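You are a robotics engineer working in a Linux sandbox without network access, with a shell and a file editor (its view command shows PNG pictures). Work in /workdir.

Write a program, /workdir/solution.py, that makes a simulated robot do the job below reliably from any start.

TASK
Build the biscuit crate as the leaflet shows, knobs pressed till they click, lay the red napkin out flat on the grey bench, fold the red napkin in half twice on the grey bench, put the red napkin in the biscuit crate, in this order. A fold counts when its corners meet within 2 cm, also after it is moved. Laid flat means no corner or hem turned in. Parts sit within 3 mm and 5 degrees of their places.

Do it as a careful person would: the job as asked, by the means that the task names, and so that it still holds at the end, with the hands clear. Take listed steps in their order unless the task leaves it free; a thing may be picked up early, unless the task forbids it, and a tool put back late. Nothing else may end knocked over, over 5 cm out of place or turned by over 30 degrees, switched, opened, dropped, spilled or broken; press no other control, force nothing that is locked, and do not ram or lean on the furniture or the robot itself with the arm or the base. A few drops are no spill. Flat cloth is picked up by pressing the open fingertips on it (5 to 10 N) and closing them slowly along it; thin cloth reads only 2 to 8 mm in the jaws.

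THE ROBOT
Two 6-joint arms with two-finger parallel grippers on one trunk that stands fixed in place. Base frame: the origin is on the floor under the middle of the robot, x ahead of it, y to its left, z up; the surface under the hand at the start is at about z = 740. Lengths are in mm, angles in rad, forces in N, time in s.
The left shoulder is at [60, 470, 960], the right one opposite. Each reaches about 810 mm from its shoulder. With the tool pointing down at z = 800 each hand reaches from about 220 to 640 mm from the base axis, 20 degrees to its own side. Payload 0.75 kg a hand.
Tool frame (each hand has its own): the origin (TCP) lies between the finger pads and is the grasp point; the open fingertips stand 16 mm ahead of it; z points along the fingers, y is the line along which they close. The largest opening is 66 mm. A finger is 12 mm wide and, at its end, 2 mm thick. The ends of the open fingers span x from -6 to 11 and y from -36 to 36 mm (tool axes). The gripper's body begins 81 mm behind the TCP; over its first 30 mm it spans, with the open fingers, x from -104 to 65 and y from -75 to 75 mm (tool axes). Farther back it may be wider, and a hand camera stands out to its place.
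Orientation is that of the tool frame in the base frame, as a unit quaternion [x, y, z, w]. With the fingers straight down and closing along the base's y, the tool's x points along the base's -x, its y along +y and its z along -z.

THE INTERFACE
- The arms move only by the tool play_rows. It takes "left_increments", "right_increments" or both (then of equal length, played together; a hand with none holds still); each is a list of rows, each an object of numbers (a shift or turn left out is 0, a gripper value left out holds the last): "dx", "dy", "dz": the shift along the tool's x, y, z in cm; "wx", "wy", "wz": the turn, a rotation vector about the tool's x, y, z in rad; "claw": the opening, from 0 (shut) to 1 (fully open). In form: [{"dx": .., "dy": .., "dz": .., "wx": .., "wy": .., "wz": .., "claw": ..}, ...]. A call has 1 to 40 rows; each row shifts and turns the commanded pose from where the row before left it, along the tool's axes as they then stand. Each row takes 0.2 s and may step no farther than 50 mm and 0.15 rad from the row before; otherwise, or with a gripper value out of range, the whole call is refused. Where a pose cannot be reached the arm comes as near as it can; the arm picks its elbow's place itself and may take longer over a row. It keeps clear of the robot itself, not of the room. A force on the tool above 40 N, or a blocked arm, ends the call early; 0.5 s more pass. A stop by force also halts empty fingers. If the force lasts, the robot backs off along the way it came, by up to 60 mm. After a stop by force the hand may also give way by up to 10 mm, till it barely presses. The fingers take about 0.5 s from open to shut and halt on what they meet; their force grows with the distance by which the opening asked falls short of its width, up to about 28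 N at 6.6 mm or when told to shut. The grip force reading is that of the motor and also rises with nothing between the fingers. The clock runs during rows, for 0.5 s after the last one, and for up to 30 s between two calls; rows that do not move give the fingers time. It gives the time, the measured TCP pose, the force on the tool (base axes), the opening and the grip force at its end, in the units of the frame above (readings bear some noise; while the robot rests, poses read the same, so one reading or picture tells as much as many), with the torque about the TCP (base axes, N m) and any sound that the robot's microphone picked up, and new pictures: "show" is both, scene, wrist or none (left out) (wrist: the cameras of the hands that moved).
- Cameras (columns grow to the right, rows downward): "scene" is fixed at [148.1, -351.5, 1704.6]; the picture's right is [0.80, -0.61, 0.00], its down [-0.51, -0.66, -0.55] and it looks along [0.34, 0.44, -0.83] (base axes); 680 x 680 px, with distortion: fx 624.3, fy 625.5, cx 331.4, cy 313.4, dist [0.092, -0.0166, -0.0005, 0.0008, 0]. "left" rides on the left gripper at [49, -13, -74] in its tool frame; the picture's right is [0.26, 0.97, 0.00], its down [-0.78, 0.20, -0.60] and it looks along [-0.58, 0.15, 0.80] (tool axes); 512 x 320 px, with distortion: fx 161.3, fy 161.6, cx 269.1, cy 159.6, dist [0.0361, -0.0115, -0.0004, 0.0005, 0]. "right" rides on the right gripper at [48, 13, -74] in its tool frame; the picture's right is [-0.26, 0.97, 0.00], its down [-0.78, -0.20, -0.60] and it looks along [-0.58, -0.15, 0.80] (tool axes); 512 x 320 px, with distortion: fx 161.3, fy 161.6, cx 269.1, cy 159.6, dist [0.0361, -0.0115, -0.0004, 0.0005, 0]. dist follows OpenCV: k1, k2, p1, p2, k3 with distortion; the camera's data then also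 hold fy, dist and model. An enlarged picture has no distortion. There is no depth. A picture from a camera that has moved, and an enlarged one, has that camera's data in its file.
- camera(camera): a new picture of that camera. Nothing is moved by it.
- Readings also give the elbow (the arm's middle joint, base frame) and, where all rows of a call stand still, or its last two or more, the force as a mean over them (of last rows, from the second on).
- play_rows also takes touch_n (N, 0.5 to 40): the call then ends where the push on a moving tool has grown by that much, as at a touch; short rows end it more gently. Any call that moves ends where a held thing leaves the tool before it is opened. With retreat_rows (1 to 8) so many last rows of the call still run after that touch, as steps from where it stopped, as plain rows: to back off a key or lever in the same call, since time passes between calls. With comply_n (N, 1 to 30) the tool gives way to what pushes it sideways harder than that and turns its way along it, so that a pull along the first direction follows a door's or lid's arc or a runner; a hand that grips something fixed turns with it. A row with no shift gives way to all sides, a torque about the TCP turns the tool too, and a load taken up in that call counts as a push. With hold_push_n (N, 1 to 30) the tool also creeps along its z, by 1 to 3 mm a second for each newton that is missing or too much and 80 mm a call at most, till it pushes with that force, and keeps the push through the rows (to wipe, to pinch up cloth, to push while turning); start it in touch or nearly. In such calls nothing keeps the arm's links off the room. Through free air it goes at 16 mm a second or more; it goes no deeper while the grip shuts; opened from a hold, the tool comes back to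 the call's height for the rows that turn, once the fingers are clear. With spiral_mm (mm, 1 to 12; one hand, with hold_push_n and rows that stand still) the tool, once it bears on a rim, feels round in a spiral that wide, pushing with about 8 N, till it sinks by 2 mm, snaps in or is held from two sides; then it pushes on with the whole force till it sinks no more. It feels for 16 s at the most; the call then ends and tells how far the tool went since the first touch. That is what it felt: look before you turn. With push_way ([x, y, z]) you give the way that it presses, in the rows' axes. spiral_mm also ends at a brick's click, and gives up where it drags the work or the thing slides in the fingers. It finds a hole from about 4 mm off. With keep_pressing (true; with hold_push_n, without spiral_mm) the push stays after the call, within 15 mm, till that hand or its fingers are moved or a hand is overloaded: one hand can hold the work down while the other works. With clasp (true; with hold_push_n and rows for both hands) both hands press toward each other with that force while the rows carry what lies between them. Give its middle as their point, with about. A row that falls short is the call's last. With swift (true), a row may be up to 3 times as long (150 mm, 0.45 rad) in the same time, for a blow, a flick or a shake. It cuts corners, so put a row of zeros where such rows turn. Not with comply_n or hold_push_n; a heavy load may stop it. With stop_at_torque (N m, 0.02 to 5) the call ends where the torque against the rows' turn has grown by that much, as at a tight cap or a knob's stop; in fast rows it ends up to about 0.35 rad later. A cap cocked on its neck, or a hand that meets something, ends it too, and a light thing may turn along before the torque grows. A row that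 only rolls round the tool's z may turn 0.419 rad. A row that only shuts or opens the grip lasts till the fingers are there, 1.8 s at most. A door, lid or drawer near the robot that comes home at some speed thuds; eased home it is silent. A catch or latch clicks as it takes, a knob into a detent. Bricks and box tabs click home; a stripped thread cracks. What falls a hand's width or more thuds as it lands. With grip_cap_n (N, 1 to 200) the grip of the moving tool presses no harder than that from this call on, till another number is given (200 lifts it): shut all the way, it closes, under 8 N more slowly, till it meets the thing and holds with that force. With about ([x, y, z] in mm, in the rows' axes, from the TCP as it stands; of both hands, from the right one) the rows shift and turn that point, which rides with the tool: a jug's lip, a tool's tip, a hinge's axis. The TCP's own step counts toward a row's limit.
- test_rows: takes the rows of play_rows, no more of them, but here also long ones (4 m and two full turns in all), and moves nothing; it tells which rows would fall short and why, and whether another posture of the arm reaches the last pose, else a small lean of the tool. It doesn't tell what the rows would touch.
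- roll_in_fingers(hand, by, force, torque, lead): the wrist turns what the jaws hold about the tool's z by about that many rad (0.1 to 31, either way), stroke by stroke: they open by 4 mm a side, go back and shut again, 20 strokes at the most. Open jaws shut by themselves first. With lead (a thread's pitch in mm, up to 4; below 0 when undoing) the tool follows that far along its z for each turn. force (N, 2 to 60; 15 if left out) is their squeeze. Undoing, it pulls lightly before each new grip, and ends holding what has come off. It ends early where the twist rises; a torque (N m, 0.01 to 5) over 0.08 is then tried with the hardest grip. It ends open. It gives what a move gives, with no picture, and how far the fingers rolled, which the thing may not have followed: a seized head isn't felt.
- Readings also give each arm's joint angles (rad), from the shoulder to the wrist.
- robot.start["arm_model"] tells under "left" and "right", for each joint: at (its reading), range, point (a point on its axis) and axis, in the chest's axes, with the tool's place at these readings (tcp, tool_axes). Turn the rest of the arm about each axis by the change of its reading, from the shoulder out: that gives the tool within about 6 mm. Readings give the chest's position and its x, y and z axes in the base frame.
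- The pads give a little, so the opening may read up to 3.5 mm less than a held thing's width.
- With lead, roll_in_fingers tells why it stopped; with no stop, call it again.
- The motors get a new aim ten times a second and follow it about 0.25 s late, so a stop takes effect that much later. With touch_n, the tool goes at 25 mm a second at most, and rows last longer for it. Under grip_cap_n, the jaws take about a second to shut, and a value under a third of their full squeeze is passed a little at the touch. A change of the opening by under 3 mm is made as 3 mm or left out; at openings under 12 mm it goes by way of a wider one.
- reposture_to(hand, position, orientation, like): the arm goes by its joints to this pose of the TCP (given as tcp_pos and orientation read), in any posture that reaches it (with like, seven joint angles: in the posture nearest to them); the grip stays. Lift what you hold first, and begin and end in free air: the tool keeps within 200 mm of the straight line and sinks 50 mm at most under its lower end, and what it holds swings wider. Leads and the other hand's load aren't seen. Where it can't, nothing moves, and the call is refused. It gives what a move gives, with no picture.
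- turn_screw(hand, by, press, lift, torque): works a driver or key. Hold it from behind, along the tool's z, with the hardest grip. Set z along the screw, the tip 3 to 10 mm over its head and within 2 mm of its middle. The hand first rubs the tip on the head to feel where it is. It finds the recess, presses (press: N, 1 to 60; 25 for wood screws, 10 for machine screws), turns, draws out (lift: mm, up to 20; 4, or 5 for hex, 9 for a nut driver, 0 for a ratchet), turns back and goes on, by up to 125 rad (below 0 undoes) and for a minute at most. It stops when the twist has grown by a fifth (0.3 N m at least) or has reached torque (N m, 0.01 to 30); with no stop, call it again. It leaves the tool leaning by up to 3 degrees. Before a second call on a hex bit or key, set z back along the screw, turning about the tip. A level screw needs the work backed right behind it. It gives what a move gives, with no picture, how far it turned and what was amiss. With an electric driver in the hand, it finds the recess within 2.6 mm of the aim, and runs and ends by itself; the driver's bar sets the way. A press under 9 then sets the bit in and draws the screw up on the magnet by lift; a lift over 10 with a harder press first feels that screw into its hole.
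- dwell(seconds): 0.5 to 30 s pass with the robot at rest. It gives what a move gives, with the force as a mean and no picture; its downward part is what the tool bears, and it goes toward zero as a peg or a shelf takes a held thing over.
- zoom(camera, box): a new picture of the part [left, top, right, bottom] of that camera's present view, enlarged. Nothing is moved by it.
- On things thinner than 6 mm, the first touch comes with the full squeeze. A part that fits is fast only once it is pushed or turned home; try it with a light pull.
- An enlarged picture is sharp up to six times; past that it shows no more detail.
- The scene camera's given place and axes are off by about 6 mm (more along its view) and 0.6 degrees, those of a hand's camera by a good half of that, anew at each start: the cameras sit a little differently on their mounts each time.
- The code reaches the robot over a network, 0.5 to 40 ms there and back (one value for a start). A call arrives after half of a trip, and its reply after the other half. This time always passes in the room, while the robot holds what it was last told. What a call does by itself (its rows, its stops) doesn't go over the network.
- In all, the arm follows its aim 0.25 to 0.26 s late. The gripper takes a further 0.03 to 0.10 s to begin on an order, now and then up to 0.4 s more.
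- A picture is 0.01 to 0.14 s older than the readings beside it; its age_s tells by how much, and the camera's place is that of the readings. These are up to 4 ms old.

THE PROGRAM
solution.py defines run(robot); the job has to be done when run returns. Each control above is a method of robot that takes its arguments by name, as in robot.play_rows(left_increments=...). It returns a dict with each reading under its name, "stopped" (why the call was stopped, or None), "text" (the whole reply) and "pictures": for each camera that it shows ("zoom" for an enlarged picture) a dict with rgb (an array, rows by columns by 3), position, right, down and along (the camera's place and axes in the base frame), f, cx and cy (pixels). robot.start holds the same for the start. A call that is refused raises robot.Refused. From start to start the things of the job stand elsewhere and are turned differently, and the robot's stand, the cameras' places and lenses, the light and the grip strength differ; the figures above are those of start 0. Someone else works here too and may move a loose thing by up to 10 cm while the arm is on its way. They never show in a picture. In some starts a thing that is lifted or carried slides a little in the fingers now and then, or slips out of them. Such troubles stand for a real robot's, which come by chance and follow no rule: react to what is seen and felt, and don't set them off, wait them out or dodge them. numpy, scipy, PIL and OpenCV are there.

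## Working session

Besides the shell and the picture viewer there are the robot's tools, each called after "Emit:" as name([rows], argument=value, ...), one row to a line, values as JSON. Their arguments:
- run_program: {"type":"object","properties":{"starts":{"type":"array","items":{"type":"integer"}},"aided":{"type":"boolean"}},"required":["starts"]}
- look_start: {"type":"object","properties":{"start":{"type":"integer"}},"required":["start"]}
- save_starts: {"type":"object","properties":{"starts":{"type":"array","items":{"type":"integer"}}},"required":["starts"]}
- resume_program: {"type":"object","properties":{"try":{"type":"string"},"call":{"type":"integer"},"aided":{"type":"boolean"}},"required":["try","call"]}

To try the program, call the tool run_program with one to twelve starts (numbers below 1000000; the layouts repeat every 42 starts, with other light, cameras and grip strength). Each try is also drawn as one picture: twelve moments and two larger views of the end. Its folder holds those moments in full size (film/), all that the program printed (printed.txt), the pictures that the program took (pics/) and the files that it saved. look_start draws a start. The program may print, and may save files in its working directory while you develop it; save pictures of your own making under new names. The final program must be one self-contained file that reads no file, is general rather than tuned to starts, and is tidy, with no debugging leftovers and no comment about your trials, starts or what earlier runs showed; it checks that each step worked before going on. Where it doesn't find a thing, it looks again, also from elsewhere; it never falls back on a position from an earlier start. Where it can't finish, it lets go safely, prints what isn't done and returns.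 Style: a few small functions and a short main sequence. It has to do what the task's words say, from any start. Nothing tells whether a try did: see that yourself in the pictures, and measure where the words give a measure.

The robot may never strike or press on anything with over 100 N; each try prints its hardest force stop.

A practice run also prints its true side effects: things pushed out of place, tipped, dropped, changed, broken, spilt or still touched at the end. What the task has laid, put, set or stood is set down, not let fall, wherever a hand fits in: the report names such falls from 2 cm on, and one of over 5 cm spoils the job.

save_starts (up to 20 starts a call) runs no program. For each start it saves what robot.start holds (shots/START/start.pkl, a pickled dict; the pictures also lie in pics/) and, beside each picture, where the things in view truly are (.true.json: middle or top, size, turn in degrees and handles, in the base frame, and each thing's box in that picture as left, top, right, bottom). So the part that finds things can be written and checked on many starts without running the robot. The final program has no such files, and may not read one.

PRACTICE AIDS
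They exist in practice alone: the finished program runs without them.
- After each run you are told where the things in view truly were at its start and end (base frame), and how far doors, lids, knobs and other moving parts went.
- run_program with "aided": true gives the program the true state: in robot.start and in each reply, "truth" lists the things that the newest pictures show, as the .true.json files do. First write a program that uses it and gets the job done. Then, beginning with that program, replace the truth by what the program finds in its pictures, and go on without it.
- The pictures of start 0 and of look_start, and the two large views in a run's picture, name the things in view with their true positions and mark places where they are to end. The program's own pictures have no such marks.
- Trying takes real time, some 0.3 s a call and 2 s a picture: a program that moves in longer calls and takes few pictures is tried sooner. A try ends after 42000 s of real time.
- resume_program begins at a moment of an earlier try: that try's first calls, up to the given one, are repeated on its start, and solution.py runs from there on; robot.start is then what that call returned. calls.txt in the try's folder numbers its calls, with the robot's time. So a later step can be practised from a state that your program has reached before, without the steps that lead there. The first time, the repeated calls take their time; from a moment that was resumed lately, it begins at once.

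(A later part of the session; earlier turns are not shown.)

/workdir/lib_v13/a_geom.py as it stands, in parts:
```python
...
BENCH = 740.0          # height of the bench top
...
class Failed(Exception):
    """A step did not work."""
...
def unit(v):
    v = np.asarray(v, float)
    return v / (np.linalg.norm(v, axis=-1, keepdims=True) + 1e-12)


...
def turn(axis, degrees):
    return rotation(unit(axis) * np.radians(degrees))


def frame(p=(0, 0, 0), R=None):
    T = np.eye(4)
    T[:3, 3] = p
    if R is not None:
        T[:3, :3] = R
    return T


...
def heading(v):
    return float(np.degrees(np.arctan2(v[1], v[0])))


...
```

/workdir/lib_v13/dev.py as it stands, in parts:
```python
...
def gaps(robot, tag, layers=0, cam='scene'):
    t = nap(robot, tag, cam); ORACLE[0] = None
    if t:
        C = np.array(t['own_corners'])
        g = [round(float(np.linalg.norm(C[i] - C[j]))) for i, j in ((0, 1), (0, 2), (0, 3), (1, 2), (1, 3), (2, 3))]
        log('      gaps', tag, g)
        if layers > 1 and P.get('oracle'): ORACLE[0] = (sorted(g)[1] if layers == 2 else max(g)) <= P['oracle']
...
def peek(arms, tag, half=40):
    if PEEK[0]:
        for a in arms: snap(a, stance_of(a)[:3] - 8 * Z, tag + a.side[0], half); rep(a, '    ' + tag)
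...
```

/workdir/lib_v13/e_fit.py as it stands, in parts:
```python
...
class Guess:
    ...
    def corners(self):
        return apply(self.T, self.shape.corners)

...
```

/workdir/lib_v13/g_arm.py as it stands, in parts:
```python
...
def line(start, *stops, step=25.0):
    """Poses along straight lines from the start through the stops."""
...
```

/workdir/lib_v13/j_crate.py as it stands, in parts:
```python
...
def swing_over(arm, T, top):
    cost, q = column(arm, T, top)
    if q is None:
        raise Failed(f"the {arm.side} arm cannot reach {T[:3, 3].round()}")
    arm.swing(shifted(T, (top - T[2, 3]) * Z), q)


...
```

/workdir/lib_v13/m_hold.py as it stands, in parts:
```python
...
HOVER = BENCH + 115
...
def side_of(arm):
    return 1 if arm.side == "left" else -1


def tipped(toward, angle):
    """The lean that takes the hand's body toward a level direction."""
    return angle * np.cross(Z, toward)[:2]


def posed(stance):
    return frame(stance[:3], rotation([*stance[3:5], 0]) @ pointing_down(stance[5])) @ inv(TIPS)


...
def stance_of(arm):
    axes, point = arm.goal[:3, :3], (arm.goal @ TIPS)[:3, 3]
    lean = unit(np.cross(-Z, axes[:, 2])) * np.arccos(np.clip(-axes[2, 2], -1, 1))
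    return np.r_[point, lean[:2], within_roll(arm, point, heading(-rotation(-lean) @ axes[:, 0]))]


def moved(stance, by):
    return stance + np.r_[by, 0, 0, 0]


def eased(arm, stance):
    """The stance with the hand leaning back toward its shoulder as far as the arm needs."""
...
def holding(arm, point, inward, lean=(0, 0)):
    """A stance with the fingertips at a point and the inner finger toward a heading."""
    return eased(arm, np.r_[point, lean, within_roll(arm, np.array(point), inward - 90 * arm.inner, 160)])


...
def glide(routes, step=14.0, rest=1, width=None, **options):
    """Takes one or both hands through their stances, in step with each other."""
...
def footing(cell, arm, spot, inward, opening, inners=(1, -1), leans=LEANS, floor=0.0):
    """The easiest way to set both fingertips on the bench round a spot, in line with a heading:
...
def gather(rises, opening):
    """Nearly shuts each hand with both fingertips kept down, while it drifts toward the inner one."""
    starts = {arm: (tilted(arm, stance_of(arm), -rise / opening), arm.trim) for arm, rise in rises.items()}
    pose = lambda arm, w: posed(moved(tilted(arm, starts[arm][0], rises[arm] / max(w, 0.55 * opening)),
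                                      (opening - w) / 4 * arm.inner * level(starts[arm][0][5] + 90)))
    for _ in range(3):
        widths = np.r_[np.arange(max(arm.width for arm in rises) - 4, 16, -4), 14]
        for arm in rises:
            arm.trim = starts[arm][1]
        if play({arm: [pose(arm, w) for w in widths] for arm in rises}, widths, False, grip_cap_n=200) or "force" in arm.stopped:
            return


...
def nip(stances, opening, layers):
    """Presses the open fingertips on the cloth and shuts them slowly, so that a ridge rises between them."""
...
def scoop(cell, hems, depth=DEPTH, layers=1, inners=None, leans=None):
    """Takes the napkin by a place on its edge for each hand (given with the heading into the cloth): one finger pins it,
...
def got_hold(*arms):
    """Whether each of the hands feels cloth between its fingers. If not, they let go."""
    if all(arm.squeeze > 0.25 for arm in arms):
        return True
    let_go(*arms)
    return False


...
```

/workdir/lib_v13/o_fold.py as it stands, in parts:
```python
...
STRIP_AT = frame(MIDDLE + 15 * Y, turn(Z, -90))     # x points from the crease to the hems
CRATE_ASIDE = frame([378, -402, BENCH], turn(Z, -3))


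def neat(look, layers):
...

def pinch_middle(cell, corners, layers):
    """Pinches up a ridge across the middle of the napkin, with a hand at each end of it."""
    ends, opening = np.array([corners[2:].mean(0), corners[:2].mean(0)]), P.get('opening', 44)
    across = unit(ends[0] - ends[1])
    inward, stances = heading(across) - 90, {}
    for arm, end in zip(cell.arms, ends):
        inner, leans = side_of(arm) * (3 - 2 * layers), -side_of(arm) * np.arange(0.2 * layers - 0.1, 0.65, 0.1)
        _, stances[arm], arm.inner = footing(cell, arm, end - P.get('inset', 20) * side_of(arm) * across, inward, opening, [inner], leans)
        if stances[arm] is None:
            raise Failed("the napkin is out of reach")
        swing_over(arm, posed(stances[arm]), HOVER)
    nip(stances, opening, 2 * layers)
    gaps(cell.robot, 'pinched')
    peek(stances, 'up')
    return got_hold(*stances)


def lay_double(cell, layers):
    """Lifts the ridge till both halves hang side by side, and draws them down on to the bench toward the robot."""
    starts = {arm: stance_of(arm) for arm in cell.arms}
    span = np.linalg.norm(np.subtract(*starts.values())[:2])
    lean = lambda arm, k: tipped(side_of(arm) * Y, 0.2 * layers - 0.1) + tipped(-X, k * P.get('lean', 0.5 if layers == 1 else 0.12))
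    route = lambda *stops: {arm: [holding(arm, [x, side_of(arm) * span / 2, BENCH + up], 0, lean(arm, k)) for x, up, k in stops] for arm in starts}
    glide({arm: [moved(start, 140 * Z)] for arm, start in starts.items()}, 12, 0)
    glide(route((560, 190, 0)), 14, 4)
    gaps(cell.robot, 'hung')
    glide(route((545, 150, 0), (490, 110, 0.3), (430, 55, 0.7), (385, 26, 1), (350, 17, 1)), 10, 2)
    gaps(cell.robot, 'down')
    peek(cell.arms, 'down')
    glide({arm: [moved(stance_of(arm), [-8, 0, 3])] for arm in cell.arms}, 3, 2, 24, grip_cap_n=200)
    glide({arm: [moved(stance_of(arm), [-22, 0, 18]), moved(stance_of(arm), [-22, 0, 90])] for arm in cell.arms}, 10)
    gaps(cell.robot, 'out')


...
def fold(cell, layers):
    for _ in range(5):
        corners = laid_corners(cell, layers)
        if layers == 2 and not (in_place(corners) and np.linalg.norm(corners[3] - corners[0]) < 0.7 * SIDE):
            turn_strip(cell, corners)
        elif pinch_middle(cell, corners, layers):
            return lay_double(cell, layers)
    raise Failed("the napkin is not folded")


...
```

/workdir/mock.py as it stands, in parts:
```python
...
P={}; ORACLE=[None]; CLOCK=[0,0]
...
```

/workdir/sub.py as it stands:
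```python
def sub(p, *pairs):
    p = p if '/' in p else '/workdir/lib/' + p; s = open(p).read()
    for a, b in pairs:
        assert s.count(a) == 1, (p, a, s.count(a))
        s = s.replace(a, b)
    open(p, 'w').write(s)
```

```bash
cd /workdir; cat lib/g_arm.py lib/h_cell.py; cat lib/dev.py; cat exp/w3.py exp/d_all.py exp/full.py
```

```text
# ---------------------------------------------------------------- arms

UPPER, FOREARM, HAND, ELBOW_OFFSET = 305.85, 300.0, 199.8, 0.196
FLANGE = np.array([[0.0, 0, 1], [0, 1, 0], [-1, 0, 0]])
LIMITS = np.array([[-2.9, 2.9], [-1.7, 1.19], [0.5, 2.9], [-2.9, 2.9], [-1.65, 2.05], [-2.9, 2.9]])
SLACK = 10.0
EASY = np.array([0, 0, 0, 0, 1.0, 0])
STIFFNESS = np.array([200, 200, 200, 60, 60, 60]) * 1e3      # N mm / rad
HAND_BOXES = (((-26, 26), (-79, 79), (-98, -70)), ((20, 69), (-35, 35), (-95, -64)),      # the hand's body in tool axes, with a margin
              ((-122, -22), (-28, 28), (-140, -88)), ((-45, 45), (-45, 45), (-250, -98)))
HAND_CORNERS = np.vstack([block(*box) for box in HAND_BOXES])
HAND_BALLS = np.array([[-87, 0, -116, 41], [-2, -26, -75, 62], [-2, 26, -75, 62], [41, 0, -86, 36], [0, 0, -172, 53]])


def links(q):
    """Elbow, wrist and tool pose at the joint angles q, from the shoulder."""
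    waist = rotation(q[0] * Z)
    fore = waist @ rotation((q[1] + q[2] - np.pi / 2) * Y) @ rotation(q[3] * X)
    R = fore @ rotation(q[4] * Y) @ rotation(q[5] * X) @ FLANGE
    elbow = UPPER * waist @ [np.sin(q[1] + ELBOW_OFFSET), 0, np.cos(q[1] + ELBOW_OFFSET)]
    wrist = elbow + FOREARM * fore[:, 0]
    return elbow, wrist, frame(wrist + HAND * R[:, 2], R)


def angles(T, near):
    """Joint angles for a tool pose (from the shoulder), the wrist's as near as can be to `near`."""
    w = T[:3, 3] - HAND * T[:3, 2]
    span = np.linalg.norm(w)
    bend = np.arccos(np.clip((span ** 2 - UPPER ** 2 - FOREARM ** 2) / (2 * UPPER * FOREARM), -1, 1))
    q = [np.arctan2(w[1], w[0]),
         np.arccos(w[2] / span) - np.arctan2(FOREARM * np.sin(bend), UPPER + FOREARM * np.cos(bend)) - ELBOW_OFFSET,
         bend + ELBOW_OFFSET]
    rest = (rotation(q[0] * Z) @ rotation((q[1] + q[2] - np.pi / 2) * Y)).T @ T[:3, :3] @ FLANGE.T
    a, b, c = np.arctan2(rest[1, 0], -rest[2, 0]), np.arccos(np.clip(rest[0, 0], -1, 1)), np.arctan2(rest[0, 1], rest[0, 2])
    wrists = [near[3:] + wrap(np.array(v) - near[3:], 2 * np.pi) for v in ((a, b, c), (a + np.pi, -b, c + np.pi))]
    return np.r_[q, min(wrists, key=lambda v: np.abs(v - near[3:]) @ [1, 1, 0.3])]


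def off_trunk(q):
    """How far the hand, as balls (middle and radius), stays from the trunk and from the foot of its arm."""
    x, y, z = apply(links(q)[2], HAND_BALLS[:, :3]).T
    outside = (x - 109, z + 135), (np.hypot(x, y) - 103, z + 81), (np.hypot(x, y) - 74, z + 37)
    return (np.linalg.norm(np.maximum(outside, 0), axis=1) - HAND_BALLS[:, 3]).min()


def between_hands(A, B):
    """How far two hands, as balls, stay from each other."""
    a, b = (apply(T, HAND_BALLS[:, :3]) for T in (A, B))
    return (np.linalg.norm(a[:, None] - b, axis=-1) - HAND_BALLS[:, 3] - HAND_BALLS[:, 3:]).min()


def lags(q):
    """How far friction and weight hold each joint back while its reading rises, and while it falls."""
    lifting = 0.65 + 0.004 * np.hypot(*links(q)[1][:2])
    return np.radians([[-0.12, 0.25, 0.0, -0.15, -0.25, -0.15], [0.12, lifting, 0.7, 0.15, 0.25, 0.15]])


def line(start, *stops, step=25.0):
    """Poses along straight lines from the start through the stops."""
    path = [start]
    for T in stops:
        A, d = path[-1], gap(path[-1], T)
        n = int(np.ceil(max(np.linalg.norm(d[:3]) / step, np.linalg.norm(d[3:]) / min(0.1, step / 150), 0.5)))
        path += [nudged(A, d * (i + 1) / n) for i in range(n)]
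    return path[1:]


def stop_in(reply):
    """Why a call ended early, if it did."""
    return reply["stopped"] or ("out of reach" if "out of reach" in reply["text"] else None)


class Arm:
    """One arm. pose is where the tool truly is, goal where it was last sent, aim what the motors were told for that."""

    def __init__(self, robot, side):
        self.robot, self.side, self.camera = robot, side, Camera(robot, side)
        self.signs = np.array([-1, 1, 1, -1, 1, -1]) if side == "left" else np.ones(6)
        self.shoulder = np.add(robot.start["chest position"], robot.start["arm_model"][side]["point"][1])
        self.errors = np.zeros(15)       # of the joints' zeros, of the shoulder's place, and of the camera's mount
        self.sightings, self.clicks = [], 0
        self.read(robot.start)
        self.goal, self.q, self.aim, self.way = self.pose, self.joints, self.told(self.joints), np.ones(6)
        self.at, self.trim = self.joints, np.zeros(6)
        self.inner = 1                   # which finger, by the tool's y, is on the side of the cloth that the hand holds
        self.wall = 618.0                # the room's left wall lies beyond this
        self.mount = inv(self.aim) @ self.camera.first.eye

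    def read(self, reply):
        get = lambda name: np.array(reply[f"{self.side}_{name}"], float)
        told = frame(get("tcp_pos") - self.shoulder, Rotation.from_quat(get("orientation")).as_matrix())
        self.joints = angles(told, np.delete(get("joint angles"), 2) * self.signs)
        self.width, self.squeeze = float(get("width")), float(get("grasp_force"))
        self.force = get("wrist_force") #D
        self.stopped, self.clock = stop_in(reply), reply["clock"]
        self.clicks += any(line.startswith("heard") and ("snap" in line or "click" in line) for line in reply["text"].splitlines())

    @property
    def pose(self):
        return self.forward(self.joints, self.errors)

    def bones(self, q):
        """Points along the upper arm, the forearm and the hand."""
        elbow, wrist, tool = links(q)
        return np.linspace([0 * Z, elbow, wrist], [elbow, wrist, tool[:3, 3]], 16, axis=1) + self.shoulder

    def told(self, q):
        return shifted(links(q)[2], self.shoulder)

    def forward(self, q, errors):
        return shifted(links(q + errors[:6])[2], self.shoulder + errors[6:9])

    def posture(self, T, near=EASY, slack=0.0):
        """The joint readings at which the tool truly is at T; None where it is out of reach.
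        Plans keep a margin, of which a move may use some (slack, mm) for its corrections."""
        q = angles(shifted(T, -self.shoulder - self.errors[6:9]), near) - self.errors[:6]
        x, y, z = apply(T, HAND_CORNERS).T
        by_shelf, by_leaflet = (x > 500) & (y < -540 - slack), (y > -190) & (z < 1020) & (x > 655 + slack + 0.45 * (z - BENCH))
        clear = y.max() < self.wall + slack and not np.any(by_shelf | by_leaflet)
        within = np.all(np.abs(q - LIMITS.mean(1)) < np.ptp(LIMITS, axis=1) / 2 + 0.012 * slack)
        return q if clear and within and (x.min() > 220 or off_trunk(q) > 6 - 2 * slack) else None

    def postures(self, path, q, slack=0.0):
        """The joint readings along a path that begins next to q; None where the arm cannot follow it."""
        found = [q]
        for T in path:
            found.append(self.posture(T, found[-1], slack))
            if found[-1] is None or np.abs(found[-1] - found[-2]).max() > 0.6:
                return None
        return found[1:]

    # the camera on the hand

    def joints_of(self, picture):
        return angles(shifted(picture.eye @ inv(self.mount), -self.shoulder), self.joints)

    def eye(self, q, errors=None):
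        errors = self.errors if errors is None else errors
        return self.forward(q, errors) @ nudged(self.mount, errors[9:])

    def learn(self, q, eye):
        """Takes in where the camera was found to be at these joint readings, and works out the arm's errors anew."""
        noise = eye.doubt + np.diag(np.repeat([0.3, 0.001], 3)) ** 2
        self.sightings.append((q, eye.T, np.linalg.cholesky(np.linalg.inv(noise)).T))
        usual = np.r_[np.radians([1, 0.7, 0.7, 3, 3, 3]), 5, 5, 3, 4, 4, 4, np.radians([0.35] * 3)]
        misses = lambda x: np.concatenate([x] + [w @ gap(self.eye(q, x * usual), T) for q, T, w in self.sightings])
        self.errors = least_squares(misses, self.errors / usual, loss="soft_l1", f_scale=3).x * usual

    # moving

    def aim_for(self, q, lead=True):
        """What to tell the motors for these readings."""
        if lead:
            moves = np.abs(q - self.at) > 0.0015
            self.way, self.at = np.where(moves, np.sign(q - self.at), self.way), np.where(moves, q, self.at)
        self.q = q
        return self.told(q - np.where(self.way > 0, *lags(q)) + self.trim)

    def aims(self, path, lead):
        postures = self.postures(path, self.q, SLACK)
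        if postures is None:
            raise Failed(f"the {self.side} arm cannot reach {path[-1][:3, 3].round()}")
        return [self.aim] + [self.aim_for(q, lead) for q in postures]

    def took(self, reply, path, aims):
        """Notes a reply. After a stop the aim is about where the tool is."""
        self.read(reply)
        self.goal, self.aim = path[-1], aims[-1]
        if self.stopped:
            self.goal, self.q, self.aim, self.trim = self.pose, self.joints, self.told(self.joints - lags(self.joints).mean(0)), np.zeros(6)
        self.at = np.where(np.abs(self.joints - self.at) > 0.009, self.joints, self.at)

    def play(self, path, width=None, lead=True, **options):
        return play({self: path}, width, lead, **options)

    def move(self, *stops, step=25.0, rest=0, **options):
        path = line(self.goal, *stops, step=step)
        return self.play(path + path[-1:] * rest, **options)

    def grip(self, width, rows=3, **options):
        self.play([self.goal] * rows, width, **options)

    def settle(self):
        """Reads the arm anew, and from now on allows for what its joints have fallen short by."""
        self.read(self.robot.dwell(seconds=0.5))
        self.trim += 0.5 * np.clip(self.q - self.joints, -0.008, 0.008)

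    def relax(self, rows=2):
        """Stops pushing on whatever the tool touches."""
        self.play(line(self.goal, self.pose, step=6) + [self.pose] * rows, lead=False)

    def leaning(self, force):
        """The aim at which the tool, which rests on something, pushes on it with this force."""
        slopes = np.array([gap(links(self.q)[2], links(self.q + 1e-4 * d)[2])[:3] / 1e-4 for d in np.eye(6)])
        self.trim = slopes @ force / STIFFNESS
        return self.aim_for(self.q, False)

    def lean_on(self, force):
        aims = [self.aim] + line(self.aim, self.leaning(force), step=2.5)
        return send({self: [self.goal]}, {self: aims + aims[-1:]})

    def rise(self, height, step=25.0):
        """Goes straight up as far as the arm can, and the rest of the way by raising its upper arm."""
        path = [self.goal] + line(self.goal, shifted(self.goal, max(height - self.goal[2, 3], 0) * Z), step=step)
        while len(path) > 1 and self.postures(path, self.q, SLACK) is None:
            path.pop()
        q = (self.postures(path, self.q, SLACK) or [self.q])[-1]
        while path[-1][2, 3] < height - 3 and q[1] > LIMITS[1, 0]:
            q = q - [0, step / 600, 0, 0, 0, 0]
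            path.append(self.forward(q, self.errors))
        self.play(path[1:] or path)

    def off_wall(self, T, q):
        """A pose next to T with room for the hand to turn, and its posture; None if T has that room."""
        short = max(T[1, 3], (T[:3, 3] - HAND * T[:3, 2])[1]) + 135 - self.wall
        postures = self.postures(line(T, shifted(T, -short * Y)), q) if short > 0 else None
        return postures and (shifted(T, -short * Y), postures[-1])

    def swing(self, T, q=None):
        """Goes to T by the joints, through free air."""
        q = self.posture(T) if q is None else q
        if q is None:
            raise Failed(f"the {self.side} arm cannot reach {T[:3, 3].round()}")
        leaving, coming = self.off_wall(self.goal, self.q), self.off_wall(T, q)
        if leaving:
            self.move(leaving[0])
        self.reposture(*(coming or (T, q)))
        if coming:
            self.move(T)

    def reposture(self, T, q):
        """One move by the joints or, where the robot finds no way at once, several that turn the wrist high over the bench."""
        if not self.by_joints(T, q):
            for wrist in np.linspace(self.joints[3:], q[3:], 5):
                high = np.r_[0.6 * self.signs[0], -0.1, 1.9, wrist]
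                self.by_joints(self.forward(high, self.errors), high)
            if not self.by_joints(T, q):
                raise Failed(f"the {self.side} arm finds no way to {T[:3, 3].round()}")

    def by_joints(self, T, q):
        before, self.trim = (self.q, self.at, self.way), np.zeros(6)
        aim = self.aim_for(q)
        try:
            self.took(self.robot.reposture_to(
                hand=self.side, position=aim[:3, 3].tolist(), orientation=Rotation.from_matrix(aim[:3, :3]).as_quat().tolist(),
                like=np.insert(q * self.signs, 2, 0).tolist()), [T], [aim])
        except self.robot.Refused as reason:
            log('   REFUSED swing', self.side, self.joints, q, str(reason)[:90])
            self.q, self.at, self.way = before
            return False
        return True


def play(paths, width=None, lead=True, **options):
    """Plays a path for one arm, or equally long ones for both. True if it ran to its end."""
    return send(paths, {arm: arm.aims(path, lead) for arm, path in paths.items()}, width, **options)


def send(paths, aims, width=None, **options):
    count = len(next(iter(aims.values()))) - 1
    rows = {arm: [] for arm in paths}
    for i, opening in enumerate(np.broadcast_to(width, count)):
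        steps = {arm: gap(poses[i], poses[i + 1]) for arm, poses in aims.items()}
        parts = int(max(max(np.linalg.norm(d[:3]) / 48, np.linalg.norm(d[3:]) / 0.145) for d in steps.values())) + 1
        for (arm, d), k in itertools.product(steps.items(), range(parts)):
            axes = nudged(aims[arm][i], d * k / parts)[:3, :3]
            row = dict(zip(("dx", "dy", "dz", "wx", "wy", "wz"), (np.r_[d[:3] @ axes / 10, d[3:] @ axes] / parts).round(7).tolist()))
            rows[arm].append(row if opening is None else dict(row, claw=float(opening) / OPENING))
    first = next(iter(paths))
    for i in range(0, len(rows[first]), 40):
        reply = first.robot.play_rows(**{arm.side + "_increments": rows[arm][i:i + 40] for arm in paths}, **options)
        if stop_in(reply):
            break
    for arm, path in paths.items():
        arm.took(reply, path, aims[arm])
    return not stop_in(reply)


# ---------------------------------------------------------------- looking

CLOSE = (3, 1.5, 0.8, 0.6)               # how far (mm) the rounds of a fit look for an edge
NEAR = (8, 5) + CLOSE
FAR = (30, 20, 12) + NEAR
PATIENCE = 7000.0                        # seconds after which nothing is begun anew


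class Cell:
    """The robot, and what is known of the things on the bench."""

    def __init__(self, robot):
        self.robot = robot
        self.arms = self.left, self.right = Arm(robot, "left"), Arm(robot, "right")
        self.scene = Camera(robot, "scene")
        self.scene_eye = self.scene.first.eye
        self.things, self.base, self.rack = [], None, None
        self.watcher = self.right        # the arm whose camera is on the crate
        self.chance = np.random.default_rng(0)     # varies the way of a renewed attempt
        self.missed = []                 # places where the napkin has just not been got hold of
        self.layings = 0                 # how often in a row the open napkin has been laid out anew
        self.built = {}                  # the parts on the base, each with its place in the base's frame

    def has_time(self):
        return max(arm.clock for arm in self.arms) < PATIENCE

    def other(self, arm):
        return self.left if arm is self.right else self.right

    def place_crate(self, T):
        self.base.T = T
        for part, place in self.built.items():
            part.T = T @ place

    def views(self, regions, arms=(), scene=True, trust=1.0):
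        """Enlarged pictures of each region (a set of points), each with a Guess of its camera."""
        views = []
        if scene:
            eye = Guess(self.scene_eye, None, 0.3 * trust, 0.02 * trust)
            views += [(self.scene.shoot(self.scene.box_round(points, eye.T)), eye) for points in regions]
        for arm in arms:
            pictures = [arm.camera.shoot(arm.camera.box_round(points, arm.eye(arm.joints))) for points in regions]
            eye = Guess(arm.eye(arm.joints_of(pictures[len(pictures) // 2])), None, trust, 0.15 * trust)
            views += [(picture, eye) for picture in pictures]
        return views

    def fit(self, views, things, reaches=NEAR):
        fit(views, things, [t for t in self.things if t not in things], reaches)


def aimed(arm, target, distance, bearing, elevation, roll=0.0, off=25.0):
    """The tool pose from which the hand's camera sees the target clear of the fingers."""
    sight = -(np.cos(np.radians(elevation)) * level(bearing) + np.sin(np.radians(elevation)) * Z)
    right = unit(np.cross(Z, sight))
    axes = np.column_stack([right, np.cross(sight, right), sight]) @ turn(Z, roll) @ turn(X, -off)
    return frame(target - distance * sight, axes) @ inv(arm.mount)


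def park(*arms):
    for arm in arms:
        T = frame([250, 470 if arm.side == "left" else -450, 1020], pointing_down())
        if not np.allclose(arm.goal, T):
            arm.swing(T)


def clear_view(cell, middle):
    """Takes the hands to where they hide least of a place from the scene camera."""
    arm, eye = cell.right, cell.scene_eye[:3, 3]
    sights = unit(np.r_[middle[:2], BENCH] + block(*[np.linspace(-210, 210, 11)] * 2, [0]) - eye)

    def hidden(T):
        body = arm.bones(arm.posture(T)).reshape(-1, 3) - eye
        return np.mean(np.linalg.norm(np.cross(sights[:, None], body), axis=-1).min(1) < 65)

    park(*cell.arms)
    rest = min(arm.goal, frame([230, -620, 950], pointing_down(-40)), frame([760, -450, 930], pointing_down(0, 50)), key=hidden)
    if rest is not arm.goal:
        arm.swing(rest)


def calibrate(cell, arm, base):
    """Finds the errors of an arm's readings by looking at the crate's base from several sides."""
    side = 1 if arm.side == "left" else -1
    for distance, turned, elevation, roll in ((300, 0, 55, 0), (260, 35, 65, 50), (300, -30, 45, -40), (240, 20, 80, -50),
                                              (360, 30, 40, 10), (260, -15, 60, 60), (330, 0, 70, 0)):
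        target = base.T[:3, 3] + 30 * Z
        T = aimed(arm, target, distance, heading(arm.shoulder - target) + side * turned, elevation, side * roll)
        if arm.posture(T) is None:
            continue
        arm.swing(T)
        arm.grip(OPENING, 1)
        base.expect(base.T)
        picture = arm.camera.shoot()
        eye = Guess(arm.eye(arm.joints_of(picture)), None, 10, 4)
        cell.fit([(picture, eye)], [base], (30,) + FAR)
        pictures = [arm.camera.shoot(arm.camera.box_round(apply(base.T, block(xs, ys, [0, 80])), eye.T, 0))
                    for xs in ((-140, -40), (40, 140)) for ys in ((-140, -40), (40, 140))]
        cell.fit([(picture, eye) for picture in pictures], [base], CLOSE)
        log('cal', arm.side, base.matched, base.seen, gap(eye.prior, eye.T)[:3], np.degrees(gap(eye.prior, eye.T)[3:]))
        if base.share > 0.45:
            arm.learn(arm.joints_of(pictures[2]), eye)
    log('errors', np.degrees(arm.errors[:6]), arm.errors[6:12])


import time, pickle, os
np.set_printoptions(precision=1, suppress=True, linewidth=200)
LOG = open('log.txt', 'w')
CLOCK = [0.0, 0]; SEEN = {}
def log(*a):
    print('%4.0f #%d' % tuple(CLOCK), *['%.2f' % x if isinstance(x, float) else x for x in a], file=LOG); LOG.flush()
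class Spy:
    def __init__(s, robot): s.r = robot; s.start = robot.start; s.Refused = robot.Refused
    def __getattr__(s, n):
        f = getattr(s.r, n)
        def g(**k):
            CLOCK[1] += 1
            r = f(**k)
            if 'clock' in r: CLOCK[0] = r['clock']
            if P.get('jaws') and 'left_width' in r: log('      jaws', n, {a: b for a, b in k.items() if 'incr' not in a and n == 'play_rows'}, [np.round([row['claw'] * 66 for row in v if 'claw' in row][-2:], 1).tolist() for a, v in k.items() if 'incr' in a], r['left_width'], r['left_grasp_force'], '|', r['right_width'], r['right_grasp_force'])
            for name in {t['name'] for t in r.get('truth', [])}:
                for c in [np.array(t['centre']) for t in r['truth'] if t['name'] == name and 'centre' in t and 'napkin' not in name]:
                    old = SEEN.setdefault(name, [])
                    if all(np.linalg.norm(c - o) > 12 for o in old):
                        old.append(c)
                        if c[2] < 800 and CLOCK[1] > 8: log('   TRUTH', name, c)
            if r.get('stopped'): log('   STOP', n, r['stopped'][:150])
            for l in r.get('text', '').split('\n'):
                if 'out of reach' in l: log('   SHORT', l[:200])
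            for l in r.get('text', '').split('\n'):
                if 'sound' in l or 'hear' in l: log('   SOUND', l[:150])
            return r
        return g
def rep(a, tag=''):
    g = gap(a.goal, a.pose)
    log(tag, a.side[0], 'p', a.pose[:3, 3], 'err', g[:3], np.degrees(g[3:]), 'F', a.force, 'w', a.width)
def truths(robot, cam='scene'):
    return robot.camera(camera=cam).get('truth', [])
def truth(robot, name, cam='scene'):
    return [t for t in truths(robot, cam) if t['name'] == name]
def true_frame(t,z=740,dyaw=90):
    return frame([*t['centre'][:2],z],turn(Z,t['yaw']+dyaw))
def deg(g): return np.r_[g[:3], np.degrees(g[3:])]
def draw(name, views, things, others=()):
    ims=[]
    for pic, eye in views:
        im = pic.rgb.copy()
        for t in things:
            pts,px,n,free=visible_edges(t,list(things)+[o for o in others if o not in things],pic,eye.T,False)
            for p,f in zip(px,free):
                x,y=p.astype(int); im[y:y+2,x:x+2]=(0,255,255) if f else (0,0,255)
        k=400/im.shape[0]
        ims.append(cv2.resize(im,None,fx=k,fy=k,interpolation=cv2.INTER_AREA if k<1 else cv2.INTER_CUBIC))
    cv2.imwrite('v%04d_%s.jpg' % (CLOCK[1], name), np.hstack(ims)[..., ::-1])
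def checkpoint(cell, name):
    import copy
    r = cell.robot
    for o in (cell, cell.scene, *cell.arms, *[a.camera for a in cell.arms]): o.robot = None
    shapes = {id(globals()[n]): n for n in ('BASE', 'RAIL', 'RED', 'CREAM', 'GREEN', 'KNOB', 'RACK')}
    state = dict(call=CLOCK[1], scene_eye=cell.scene_eye, things=[(t.T, shapes[id(t.shape)], cell.built.get(t)) for t in cell.things],
                 arms=[{k: v for k, v in a.__dict__.items() if k not in ('camera', 'robot', 'holding')} for a in cell.arms], start=r.start)
    for o in (cell, cell.scene, *cell.arms, *[a.camera for a in cell.arms]): o.robot = r
    pickle.dump(state, open('%s%d.pkl' % (name, CLOCK[1]), 'wb')); log('CHECKPOINT', name)
def restore(robot, path, call=None):
    state = pickle.load(open(path, 'rb')); now = robot.start
    robot.start = state['start']; CLOCK[1] = call or state['call']
    cell = Cell(robot); cell.scene_eye = state['scene_eye']
    for a, d in zip(cell.arms, state['arms']): a.__dict__.update(d)
    if call:
        now = robot.dwell(seconds=0.5)
        for a in cell.arms:
            a.read(now); a.goal, a.q, a.aim, a.at, a.trim = a.pose, a.joints, a.told(a.joints), a.joints, np.zeros(6)
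    for T, n, place in state['things']:
        t = Guess(T, globals()[n]); cell.things.append(t)
        if place is not None: cell.built[t] = place
        if n == 'BASE': cell.base = t
        if n == 'RACK': cell.rack = t
    return cell
def draw_look(look, middle, half, name='look', marks=()):
    h = half * 1.15; n = 330 if half > 120 else 200
    xs = middle[0] + np.linspace(h, -h, n); ys = middle[1] + np.linspace(h, -h, n)
    P = np.stack(np.broadcast_arrays(xs[:, None], ys[None, :], 741.), -1)
    im = cv2.remap(look.picture.rgb, (look.picture.project(P, look.eye) - 0.5).astype(np.float32), None, cv2.INTER_LINEAR)
    px = lambda p: (int((middle[1] + h - p[1]) * (n - 1) / (2 * h)), int((middle[0] + h - p[0]) * (n - 1) / (2 * h)))
    for T in marks:
        if np.ndim(T) == 1: cv2.circle(im, px(T), 3, (0, 0, 255), 1)
        else:
            for d in (X, Y): cv2.line(im, px(T[:3, 3]), px(apply(T, 30 * d)), (0, 0, 255), 1)
    cv2.imwrite(('v%04d_%s.jpg' if half > 120 or PEEK[0] else 'h%04d_%s.jpg') % (CLOCK[1], name), im[..., ::-1])
    p = look.picture
    if not marks: pickle.dump(dict(rgb=p.rgb, f=p.f, centre=p.centre, eye=look.eye, white=p.white, middle=middle, half=half), open('v%04d_%s.pkl' % (CLOCK[1], name), 'wb'))
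def snap(arm, at, tag, half=55):
    pic = arm.camera.shoot(arm.camera.box_round(np.asarray(at) + block([-half, half], [-half, half], [0, 25]), arm.eye(arm.joints), 0))
    cv2.imwrite('p%04d_%s.jpg' % (CLOCK[1], tag), pic.rgb[..., ::-1])
ORACLE = [None]
def gaps(robot, tag, layers=0, cam='scene'):
    t = nap(robot, tag, cam); ORACLE[0] = None
    if t:
        C = np.array(t['own_corners'])
        g = [round(float(np.linalg.norm(C[i] - C[j]))) for i, j in ((0, 1), (0, 2), (0, 3), (1, 2), (1, 3), (2, 3))]
        log('      gaps', tag, g)
        if layers > 1 and P.get('oracle'): ORACLE[0] = (sorted(g)[1] if layers == 2 else max(g)) <= P['oracle']
def nap(robot, tag='', cam='scene'):
    if 'truth' not in robot.start: return
    r = robot.camera(camera=cam)
    if tag in ('hang2', 'end') or tag[:1] == '!': cv2.imwrite('v%04d_s_%s.jpg' % (CLOCK[1], tag), np.asarray(r['pictures'][cam]['rgb'])[..., ::-1])
    for t in r.get('truth', []):
        if 'napkin' in t['name']:
            log('   NAP', tag, np.array(t['own_corners']).astype(int).tolist(), t['lies_open'], t['top_z']); return t
PEEK = [False]; P = {}
def peek(arms, tag, half=40):
    if PEEK[0]:
        for a in arms: snap(a, stance_of(a)[:3] - 8 * Z, tag + a.side[0], half); rep(a, '    ' + tag)
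def next_params():
    import json
    todo = json.load(open('/workdir/tmp/params.json')); json.dump(todo[1:], open('/workdir/tmp/params.json', 'w'))
    P.update(todo[0]); log('PARAMS', todo[0])
def zoomed(cell, at, tag, half=200):
    pic = cell.scene.shoot(cell.scene.box_round(np.asarray(at) + block([-half, half], [-half, half], [0]), cell.scene_eye, 0))
    cv2.imwrite('p%04d_%s.jpg' % (CLOCK[1], tag), pic.rgb[..., ::-1])


def run(robot):
    robot = Spy(robot); next_params()
    cell = restore(robot, '/workdir/runs/' + P['from'], P.get('call')); L, R = cell.arms
    cell.room_over = relief(cell.things)
    try:
        exec(open('/workdir/exp/' + P['do']).read(), {**globals(), **locals()})
    except Failed as e:
        log('FAILED', e); print('FAILED', e)
lay_flat(cell); checkpoint(cell, 'flat'); PEEK[0] = True
fold(cell, 1); checkpoint(cell, 'once')
fold(cell, 2); checkpoint(cell, 'twice')
put_in(cell)


PATIENCE = 1900.0; P['oracle'] = 24; PEEK[0] = False
_build, _peek = build_crate, peek
def build_crate(cell):
    P['way'] = 'AB'[int(sum(cell.robot.start['left_tcp_pos']) * 10) % 2]
    try: _build(cell)
    except (Failed, cell.robot.Refused) as e:
        log('BUILD FAILED', e); print('BUILD FAILED', e); free_hands(cell)
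_fold = fold
def fold(cell, layers):
    PEEK[0] = True
    try: _fold(cell, layers)
    finally: PEEK[0] = False
_put = put_in
def put_in(cell):
    PEEK[0] = True; P['way'] = 'A' if P['way'] == 'B' else 'B'; log('WAY', P['way'])
    try: _put(cell)
    finally: PEEK[0] = False
    log('STOWED'); print('stowed', CLOCK)
    if CLOCK[0] < PATIENCE - 400: raise Failed('once more')
```

```bash
cd /workdir; python3 - <<'E'
from sub import sub
sub('o_fold.py',
('''def pinch_middle(cell, corners, layers):
    """Pinches up a ridge across the middle of the napkin, with a hand at each end of it."""
    ends, opening = np.array([corners[2:].mean(0), corners[:2].mean(0)]), P.get('opening', 44)
    across = unit(ends[0] - ends[1])
    inward, stances = heading(across) - 90, {}
    for arm, end in zip(cell.arms, ends):
        inner, leans = side_of(arm) * (3 - 2 * layers), -side_of(arm) * np.arange(0.2 * layers - 0.1, 0.65, 0.1)
        _, stances[arm], arm.inner = footing(cell, arm, end - P.get('inset', 20) * side_of(arm) * across, inward, opening, [inner], leans)
        if stances[arm] is None:
            raise Failed("the napkin is out of reach")
        swing_over(arm, posed(stances[arm]), HOVER)
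    nip(stances, opening, 2 * layers)
    gaps(cell.robot, 'pinched')
    peek(stances, 'up')
    return got_hold(*stances)
''','''def take_middle(cell, corners, layers):
    """Takes the napkin with a hand at each end of its middle line. Two hems that lie on each other are scooped up,
    since a pinch from above may leave the lower one lying."""
    ends, stances = {cell.left: corners[2:].mean(0), cell.right: corners[:2].mean(0)}, {}
    across = unit(ends[cell.left] - ends[cell.right])
    if layers == 2:
        arm = cell.right
        if not (scoop(cell, {arm: (ends.pop(arm), heading(across))}, P.get('depth', 36), 2, {arm: 1}) and got_hold(arm)):
            return False
        gaps(cell.robot, 'scooped')
        glide({arm: [holding(arm, stance_of(arm)[:3], heading(across), tipped(-Y, OUTWARD[2, "right"]))]})
        peek([arm], 'tilted')
    for arm, end in ends.items():
        inner, leans = side_of(arm) * (3 - 2 * layers), -side_of(arm) * np.arange(OUTWARD[layers, arm.side], 0.65, 0.1)
        spot = end - (20 + P.get('shift', 10) * (layers - 1)) * side_of(arm) * across
        _, stances[arm], arm.inner = footing(cell, arm, spot, heading(across) - 90, 44, [inner], leans)
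        if stances[arm] is None:
            raise Failed("the napkin is out of reach")
        swing_over(arm, posed(stances[arm]), HOVER)
    nip(stances, 44, 2 * layers)
    gaps(cell.robot, 'pinched')
    peek(stances, 'up')
    return got_hold(*cell.arms)
'''),
('''    lean = lambda arm, k: tipped(side_of(arm) * Y, 0.2 * layers - 0.1) + tipped(-X, k * P.get('lean', 0.5 if layers == 1 else 0.12))
    route = lambda *stops: {arm: [holding(arm, [x, side_of(arm) * span / 2, BENCH + up], 0, lean(arm, k)) for x, up, k in stops] for arm in starts}
''','''    lean = lambda arm, k: tipped(side_of(arm) * Y, OUTWARD[layers, arm.side]) + tipped(-X, k * P.get('lean', 0.5 if layers == 1 else 0.12))
    route = lambda *stops: {arm: [eased(arm, np.r_[x, side_of(arm) * span / 2, BENCH + up, lean(arm, k), 90 * round(start[5] / 90)])
                                  for x, up, k in stops] for arm, start in starts.items()}
'''),
('''    glide({arm: [moved(stance_of(arm), [-8, 0, 3])] for arm in cell.arms}, 3, 2, 24, grip_cap_n=200)
    glide({arm: [moved(stance_of(arm), [-22, 0, 18]), moved(stance_of(arm), [-22, 0, 90])] for arm in cell.arms}, 10)
''','''    away = {cell.left: -22 * X, cell.right: -22 * X if layers == 1 else -30 * Y}
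    glide({arm: [moved(stance_of(arm), 0.36 * way + 3 * Z)] for arm, way in away.items()}, 3, 2, 24, grip_cap_n=200)
    peek(cell.arms, 'open')
    glide({arm: [moved(stance_of(arm), way + up * Z) for up in (18, 90)] for arm, way in away.items()}, 10)
'''),
('elif pinch_middle(cell, corners, layers):','elif take_middle(cell, corners, layers):'),
('''CRATE_ASIDE = frame([378, -402, BENCH], turn(Z, -3))
''','''CRATE_ASIDE = frame([378, -402, BENCH], turn(Z, -3))
OUTWARD = {(1, "left"): 0.1, (1, "right"): 0.1, (2, "left"): 0.3, (2, "right"): 0.55}      # how the hands lean as they fold so many layers
'''))
sub('m_hold.py',('(opening - w) / 4 * arm.inner','(opening - w) * P.get("drift", 0.25) * arm.inner'))
E
cat mock.py | head -60; cat t31.py; grep -n "" runs/101_start13/log.txt | sed -n '/CHECKPOINT once/,$p' | head -60 | cut -c1-220
```

```text
exec(open('lk.py').read())
P={}; ORACLE=[None]; CLOCK=[0,0]
for _n in ('draw','draw_look','rep','nap','gaps','peek','snap','checkpoint'): globals()[_n]=lambda *a,**k:None
deg=lambda g: np.r_[g[:3], np.degrees(g[3:])]
class Mock:
    class Refused(Exception): pass
    def __init__(s, n=3):
        s.start=pickle.load(open(f'shots/{n}/start.pkl','rb')); s.t=0.0; s.w={'left':66.,'right':66.}
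    def bind(s, cell): s.cell=cell; s.T={a.side:a.aim.copy() for a in cell.arms}
    def reply(s):
        r=dict(stopped=None,text='',clock=s.t)
        for a in s.cell.arms:
            T=s.T[a.side]; q=angles(shifted(T,-a.shoulder),a.q)+lags(a.q).mean(0); T=a.told(q)
            r.update({a.side+'_tcp_pos':T[:3,3],a.side+'_orientation':Rotation.from_matrix(T[:3,:3]).as_quat(),a.side+'_joint angles':np.insert(q*a.signs,2,0),a.side+'_width':s.w[a.side],a.side+'_grasp_force':1.5,a.side+'_wrist_force':[0,0,0]})
        return r
    def play_rows(s,**k):
        for side in s.T:
            for row in k.get(side+'_increments',[]):
                s.T[side]=s.T[side]@frame(10*np.array([row['dx'],row['dy'],row['dz']]),rotation([row['wx'],row['wy'],row['wz']]))
                assert 0<=row.get('claw',0)<=1
                s.w[side]=row.get('claw',s.w[side]/66)*66 or 5
        if between_hands(*s.T.values())<3: print("HANDS CLOSE", between_hands(*s.T.values()))
        s.t+=0.5+0.2*max(len(v) for a,v in k.items() if 'incr' in a); return s.reply()
    def reposture_to(s,hand,position,orientation,like): s.T[hand]=frame(position,Rotation.from_quat(orientation).as_matrix()); s.t+=2; return s.reply()
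    def dwell(s,seconds): s.t+=seconds; return s.reply()
def fresh(n=3):
    r=Mock(n); c=Cell(r); r.bind(c); c.base=Guess(CRATE_ASIDE,BASE); c.things=[c.base]
    for sh,x,y in ((CREAM,1,0),(RED,-1,0),(GREEN,0,1),(GREEN,0,-1),(RAIL,0,1),(RAIL,0,-1)):
        t=Guess(np.eye(4),sh); c.things.append(t); c.built[t]=frame([x*PITCH,y*PITCH,POST_TOP if sh is RAIL else FLOOR],turn(Z,90*x))
    for x in (-PITCH,PITCH):
        for y in (-PITCH,PITCH): t=Guess(np.eye(4),KNOB); c.things.append(t); c.built[t]=frame([x,y,POST_TOP+8])
    c.place_crate(CRATE_ASIDE); c.room_over=relief(c.things); park(*c.arms); return c
exec(open('mock.py').read())
import glob, traceback
def tryit(name, f):
    c=fresh()
    t=c.robot.t
    try: r=f(c); print('OK', name, round(c.robot.t-t), r if not isinstance(r,np.ndarray) else '')
    except Exception as e: print('FAIL', name, repr(e)); traceback.print_exc(limit=-3) if not isinstance(e,Failed) else None
D=np.array([[-1,-1,0],[1,-1,0],[1,1,0],[-1,1,0]])
def sq(dx=0,dy=0,a=0,sx=SIDE,sy=SIDE): return MIDDLE+[dx,dy,0]+(D*[sx/2,sy/2,0])@turn(Z,a).T
class FL:
    def __init__(s,hem): s.hem=hem
    def edge(s,p,i): return p
log=lambda *a:None
look_with=lambda cell,arm,middle,half,floor=0: FL(0)
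def lo(c,far,d,by=True):
    t=sq(*d); ends=t[[2,1]] if far else t[[3,0]]; inward=heading(t.mean(0)-ends.mean(0)); k=29 if by else 80
    holds=[(e+k*unit(o-e),inward) for e,o in (ends,ends[::-1])]
    cost=[round(hardship(c,a,h),1) for a,h in zip(c.arms,holds)]
    if not scoop(c,dict(zip(c.arms,holds)),inners={c.left:-1,c.right:1}): return 'no scoop',cost
    lay_out(c, SPAN if by else hands_apart(c)+6); return cost
for far in (0,1):
    for d in ((0,0,0),(30,30,10),(-20,-30,-10),(20,0,20),(-10,0,0)):
        for by in (True,False): tryit(('lay',far,d,by), lambda c: lo(c,far,d,by))
def f1(c,d):
    pinch_middle(c,sq(*d),1); lay_double(c,1)
for d in ((0,0,0),(39,39,13),(39,-39,-13),(-39,39,-13),(-39,-39,13),(39,39,-13),(39,-39,13)):
    tryit(('fold1',d), lambda c: f1(c,d))
def f2(c,d):
    pinch_middle(c,sq(*d,sy=SIDE/2),2); lay_double(c,2)
for d in ((0,15,0),(39,39,13),(39,-39,-13),(-39,39,-13),(-39,-39,13),(39,39,-13),(39,-39,13)):
    tryit(('fold2',d), lambda c: f2(c,d))
for x in (410,430,450):
    tryit(('turn',x), lambda c: turn_strip(c, sq(x-450,0,0,SIDE/2)))
find_crate=lambda c: None; watch_from=lambda c,k: None; look_in_crate=lambda c: None; neat=lambda *a: True
for way in 'AB':
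    P['way']=way
    for d in ((-20,0,0),(-30,15,8),(-10,-15,-8)):
        seq=iter([sq(*d,sx=166,sy=166)]+[sq(490-83-450,-115+83,d[2],166,166)]*9)
        laid_corners=lambda c,l: next(seq)
        tryit(('put',way,d), put_in)
309: 944 #725 CHECKPOINT once
310: 948 #729    NAP laid2 [[495, 158, 742], [487, -174, 754], [492, -183, 741], [493, 155, 741]] 0.51 756.00
311: 948 #729       gaps laid2 [332, 341, 4, 17, 329, 338]
312: 948 #729 NEAT 2 [ 1.  4. 15. 16.] squares 32 regular 32 [3.3 3.6 3.6 4.4 4.7 7.5]
313: 976 #743    NAP laid2 [[619, -71, 742], [290, -78, 754], [283, -84, 741], [617, -69, 741]] 0.50 757.00
314: 976 #743       gaps laid2 [329, 336, 3, 16, 327, 334]
315: 976 #743 NEAT 2 [ 5.5  7.4 11.2 15.2] squares 33 regular 32 [ 4.7  4.8  5.   5.1  5.9 11.9]
316: 991 #751    STOP play_rows stopped in row 5 (right hand): the held thing left the tool; the commanded pose is now the measured one
317: 999 #753    STOP play_rows stopped in row 1 (left hand): the held thing left the tool; the commanded pose is now the measured one
318:1000 #754    STOP play_rows stopped in row 1 (left hand): the held thing left the tool; the commanded pose is now the measured one
319:1000 #755    STOP play_rows stopped in row 1 (left hand): the held thing left the tool; the commanded pose is now the measured one
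320:1000 #755   clamp [(2.6, 29.0), (2.6, 0.8)]
321:1003 #756   PINCHED [2.6, 2.6] [4.3, 2.6] [2.7, 1.0]
322:1003 #757    NAP pinched [[592, -70, 741], [307, -73, 754], [291, -75, 741], [606, -56, 741]] 0.44 786.00
323:1003 #757       gaps pinched [285, 301, 20, 21, 300, 316]
324:1003 #758     up l p [441.9  90.3 782.7] err [-3.1  2.5 -4.1] [ 0.5  0.4 -0.3] F [ 3.7 -2.8 -0.6] w 4.30
325:1003 #759     up r p [452.9 -57.2 784.5] err [-2.4 -1.7 -4. ] [-0.7  0.5  0.2] F [ 6.7  5.2 -6.8] w 2.60
326:1004 #760    STOP play_rows stopped in row 1 (left hand): the held thing left the tool; the commanded pose is now the measured one
327:1005 #761    STOP play_rows stopped in row 2 (left hand): the held thing left the tool; the commanded pose is now the measured one
328:1012 #764    NAP hung [[581, -89, 772], [531, -74, 780], [506, -22, 741], [533, -16, 741]] 0.08 941.00
329:1012 #764       gaps hung [53, 105, 93, 70, 70, 28]
330:1019 #766    NAP down [[493, -96, 743], [470, -61, 741], [481, -18, 741], [517, 4, 745]] 0.26 778.00
331:1019 #766       gaps down [42, 79, 103, 44, 80, 42]
332:1019 #767     down l p [347.8  73.1 770.6] err [-0.4  1.5 -0.5] [ 0.2  0.3 -0.1] F [  7.5 -10.2  -4.5] w 4.00
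333:1019 #768     down r p [346.  -73.  767.4] err [-2.1 -1.3 -3.7] [-0.1  0.1  0.1] F [ 7.9  8.  -6.6] w 2.60
334:1023 #771    NAP out [[494, -96, 743], [470, -61, 741], [481, -18, 741], [517, 4, 745]] 0.28 778.00
335:1023 #771       gaps out [42, 79, 103, 44, 80, 42]
336:1023 #771 CHECKPOINT twice
337:1023 #771 WAY A
338:1028 #775    NAP laid4 [[494, -96, 743], [470, -61, 741], [481, -18, 741], [517, 4, 745]] 0.28 778.00
339:1028 #775       gaps laid4 [42, 79, 103, 44, 80, 42]
340:1028 #775 NEAT 4 [ 2.8 12.7 17.9 36.2] squares 15 regular 14 [5.2 5.3 7.6 8.  8.7 9.5]
341:1028 #775 RETRY stow_napkin the napkin is not neatly folded
342:1041 #788    NAP round [[494, -96, 743], [470, -61, 741], [481, -18, 741], [517, 4, 745]] 0.28 778.00
343:1041 #788    squares 13 area 0.31
344:1041 #788 take best 2.10 right (array([470., -84., 741.]), 87.99999999991198)
345:1041 #788   plan right 0.19 [470.3 -76.  742.8  -0.   -0.2  -2. ] 1
346:1047 #791   edges (array([470., -84., 741.]), 87.99999999991198) [469.9 -87.5 741. ]
347:1047 #791   plan right 0.17 [470.2 -79.5 742.4  -0.   -0.1  -2. ] 1
348:1060 #797   straddle [ 0.8  1.7 -0.   2.5]
349:1063 #798    STOP play_rows stopped in row 8 (right hand): the held thing left the tool; the commanded pose is now the measured one
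350:1065 #800    STOP play_rows stopped in row 1 (right hand): the held thing left the tool; the commanded pose is now the measured one
351:1066 #801   clamp [(2.0, 1.7)]
352:1068 #802   SCOOPED 30.00 [2.0] [2.0] [0.8]
353:1076 #804    NAP hung [[319, 121, 1193], [376, 132, 911], [274, 179, 742], [373, 222, 888]] 0.10 1193.00
354:1085 #807    NAP kite [[572, -214, 876], [453, -94, 741], [342, 132, 741], [487, -61, 743]] 0.34 876.00
355:1089 #810 KITE 390.08 [367. 125. 741.] [(0.16, 178)] flanks 1 hems 1
356:1089 #810 take best inf left (array([ 634.9, -343.1,  741. ]), 43.99999999995599)
357:1089 #810 take best 0.88 left (array([331.3,  27.5, 741. ]), -6.791828979370607)
358:1089 #810   plan left 0.06 [339.3  26.6 742.   -0.    0.  -96.8] 1
359:1094 #813   edges (array([331.3,  27.5, 741. ]), -6.791828979370607) [328.8  27.8 741. ]
360:1094 #813   plan left 0.06 [336.8  26.8 742.   -0.    0.  -96.8] 1
361:1108 #819   straddle [-1.   2.   0.2  3.1]
362:1111 #821    STOP play_rows stopped in row 1 (left hand): the held thing left the tool; the commanded pose is now the measured one
363:1112 #822   clamp [(2.0, 2.1)]
364:1114 #823   SCOOPED 30.00 [2.0] [2.0] [2.4]
365:1114 #823 span
366:1114 #823 lay out 300 [-53, 46]
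367:1121 #826    NAP hang2 [[212, -166, 1106], [198, 74, 940], [185, 211, 1014], [226, -25, 822]] 0.22 1106.00
368:1131 #829    NAP tri [[596, -167, 784], [446, 65, 753], [530, 233, 748], [338, -37, 759]] 0.57 784.00
```

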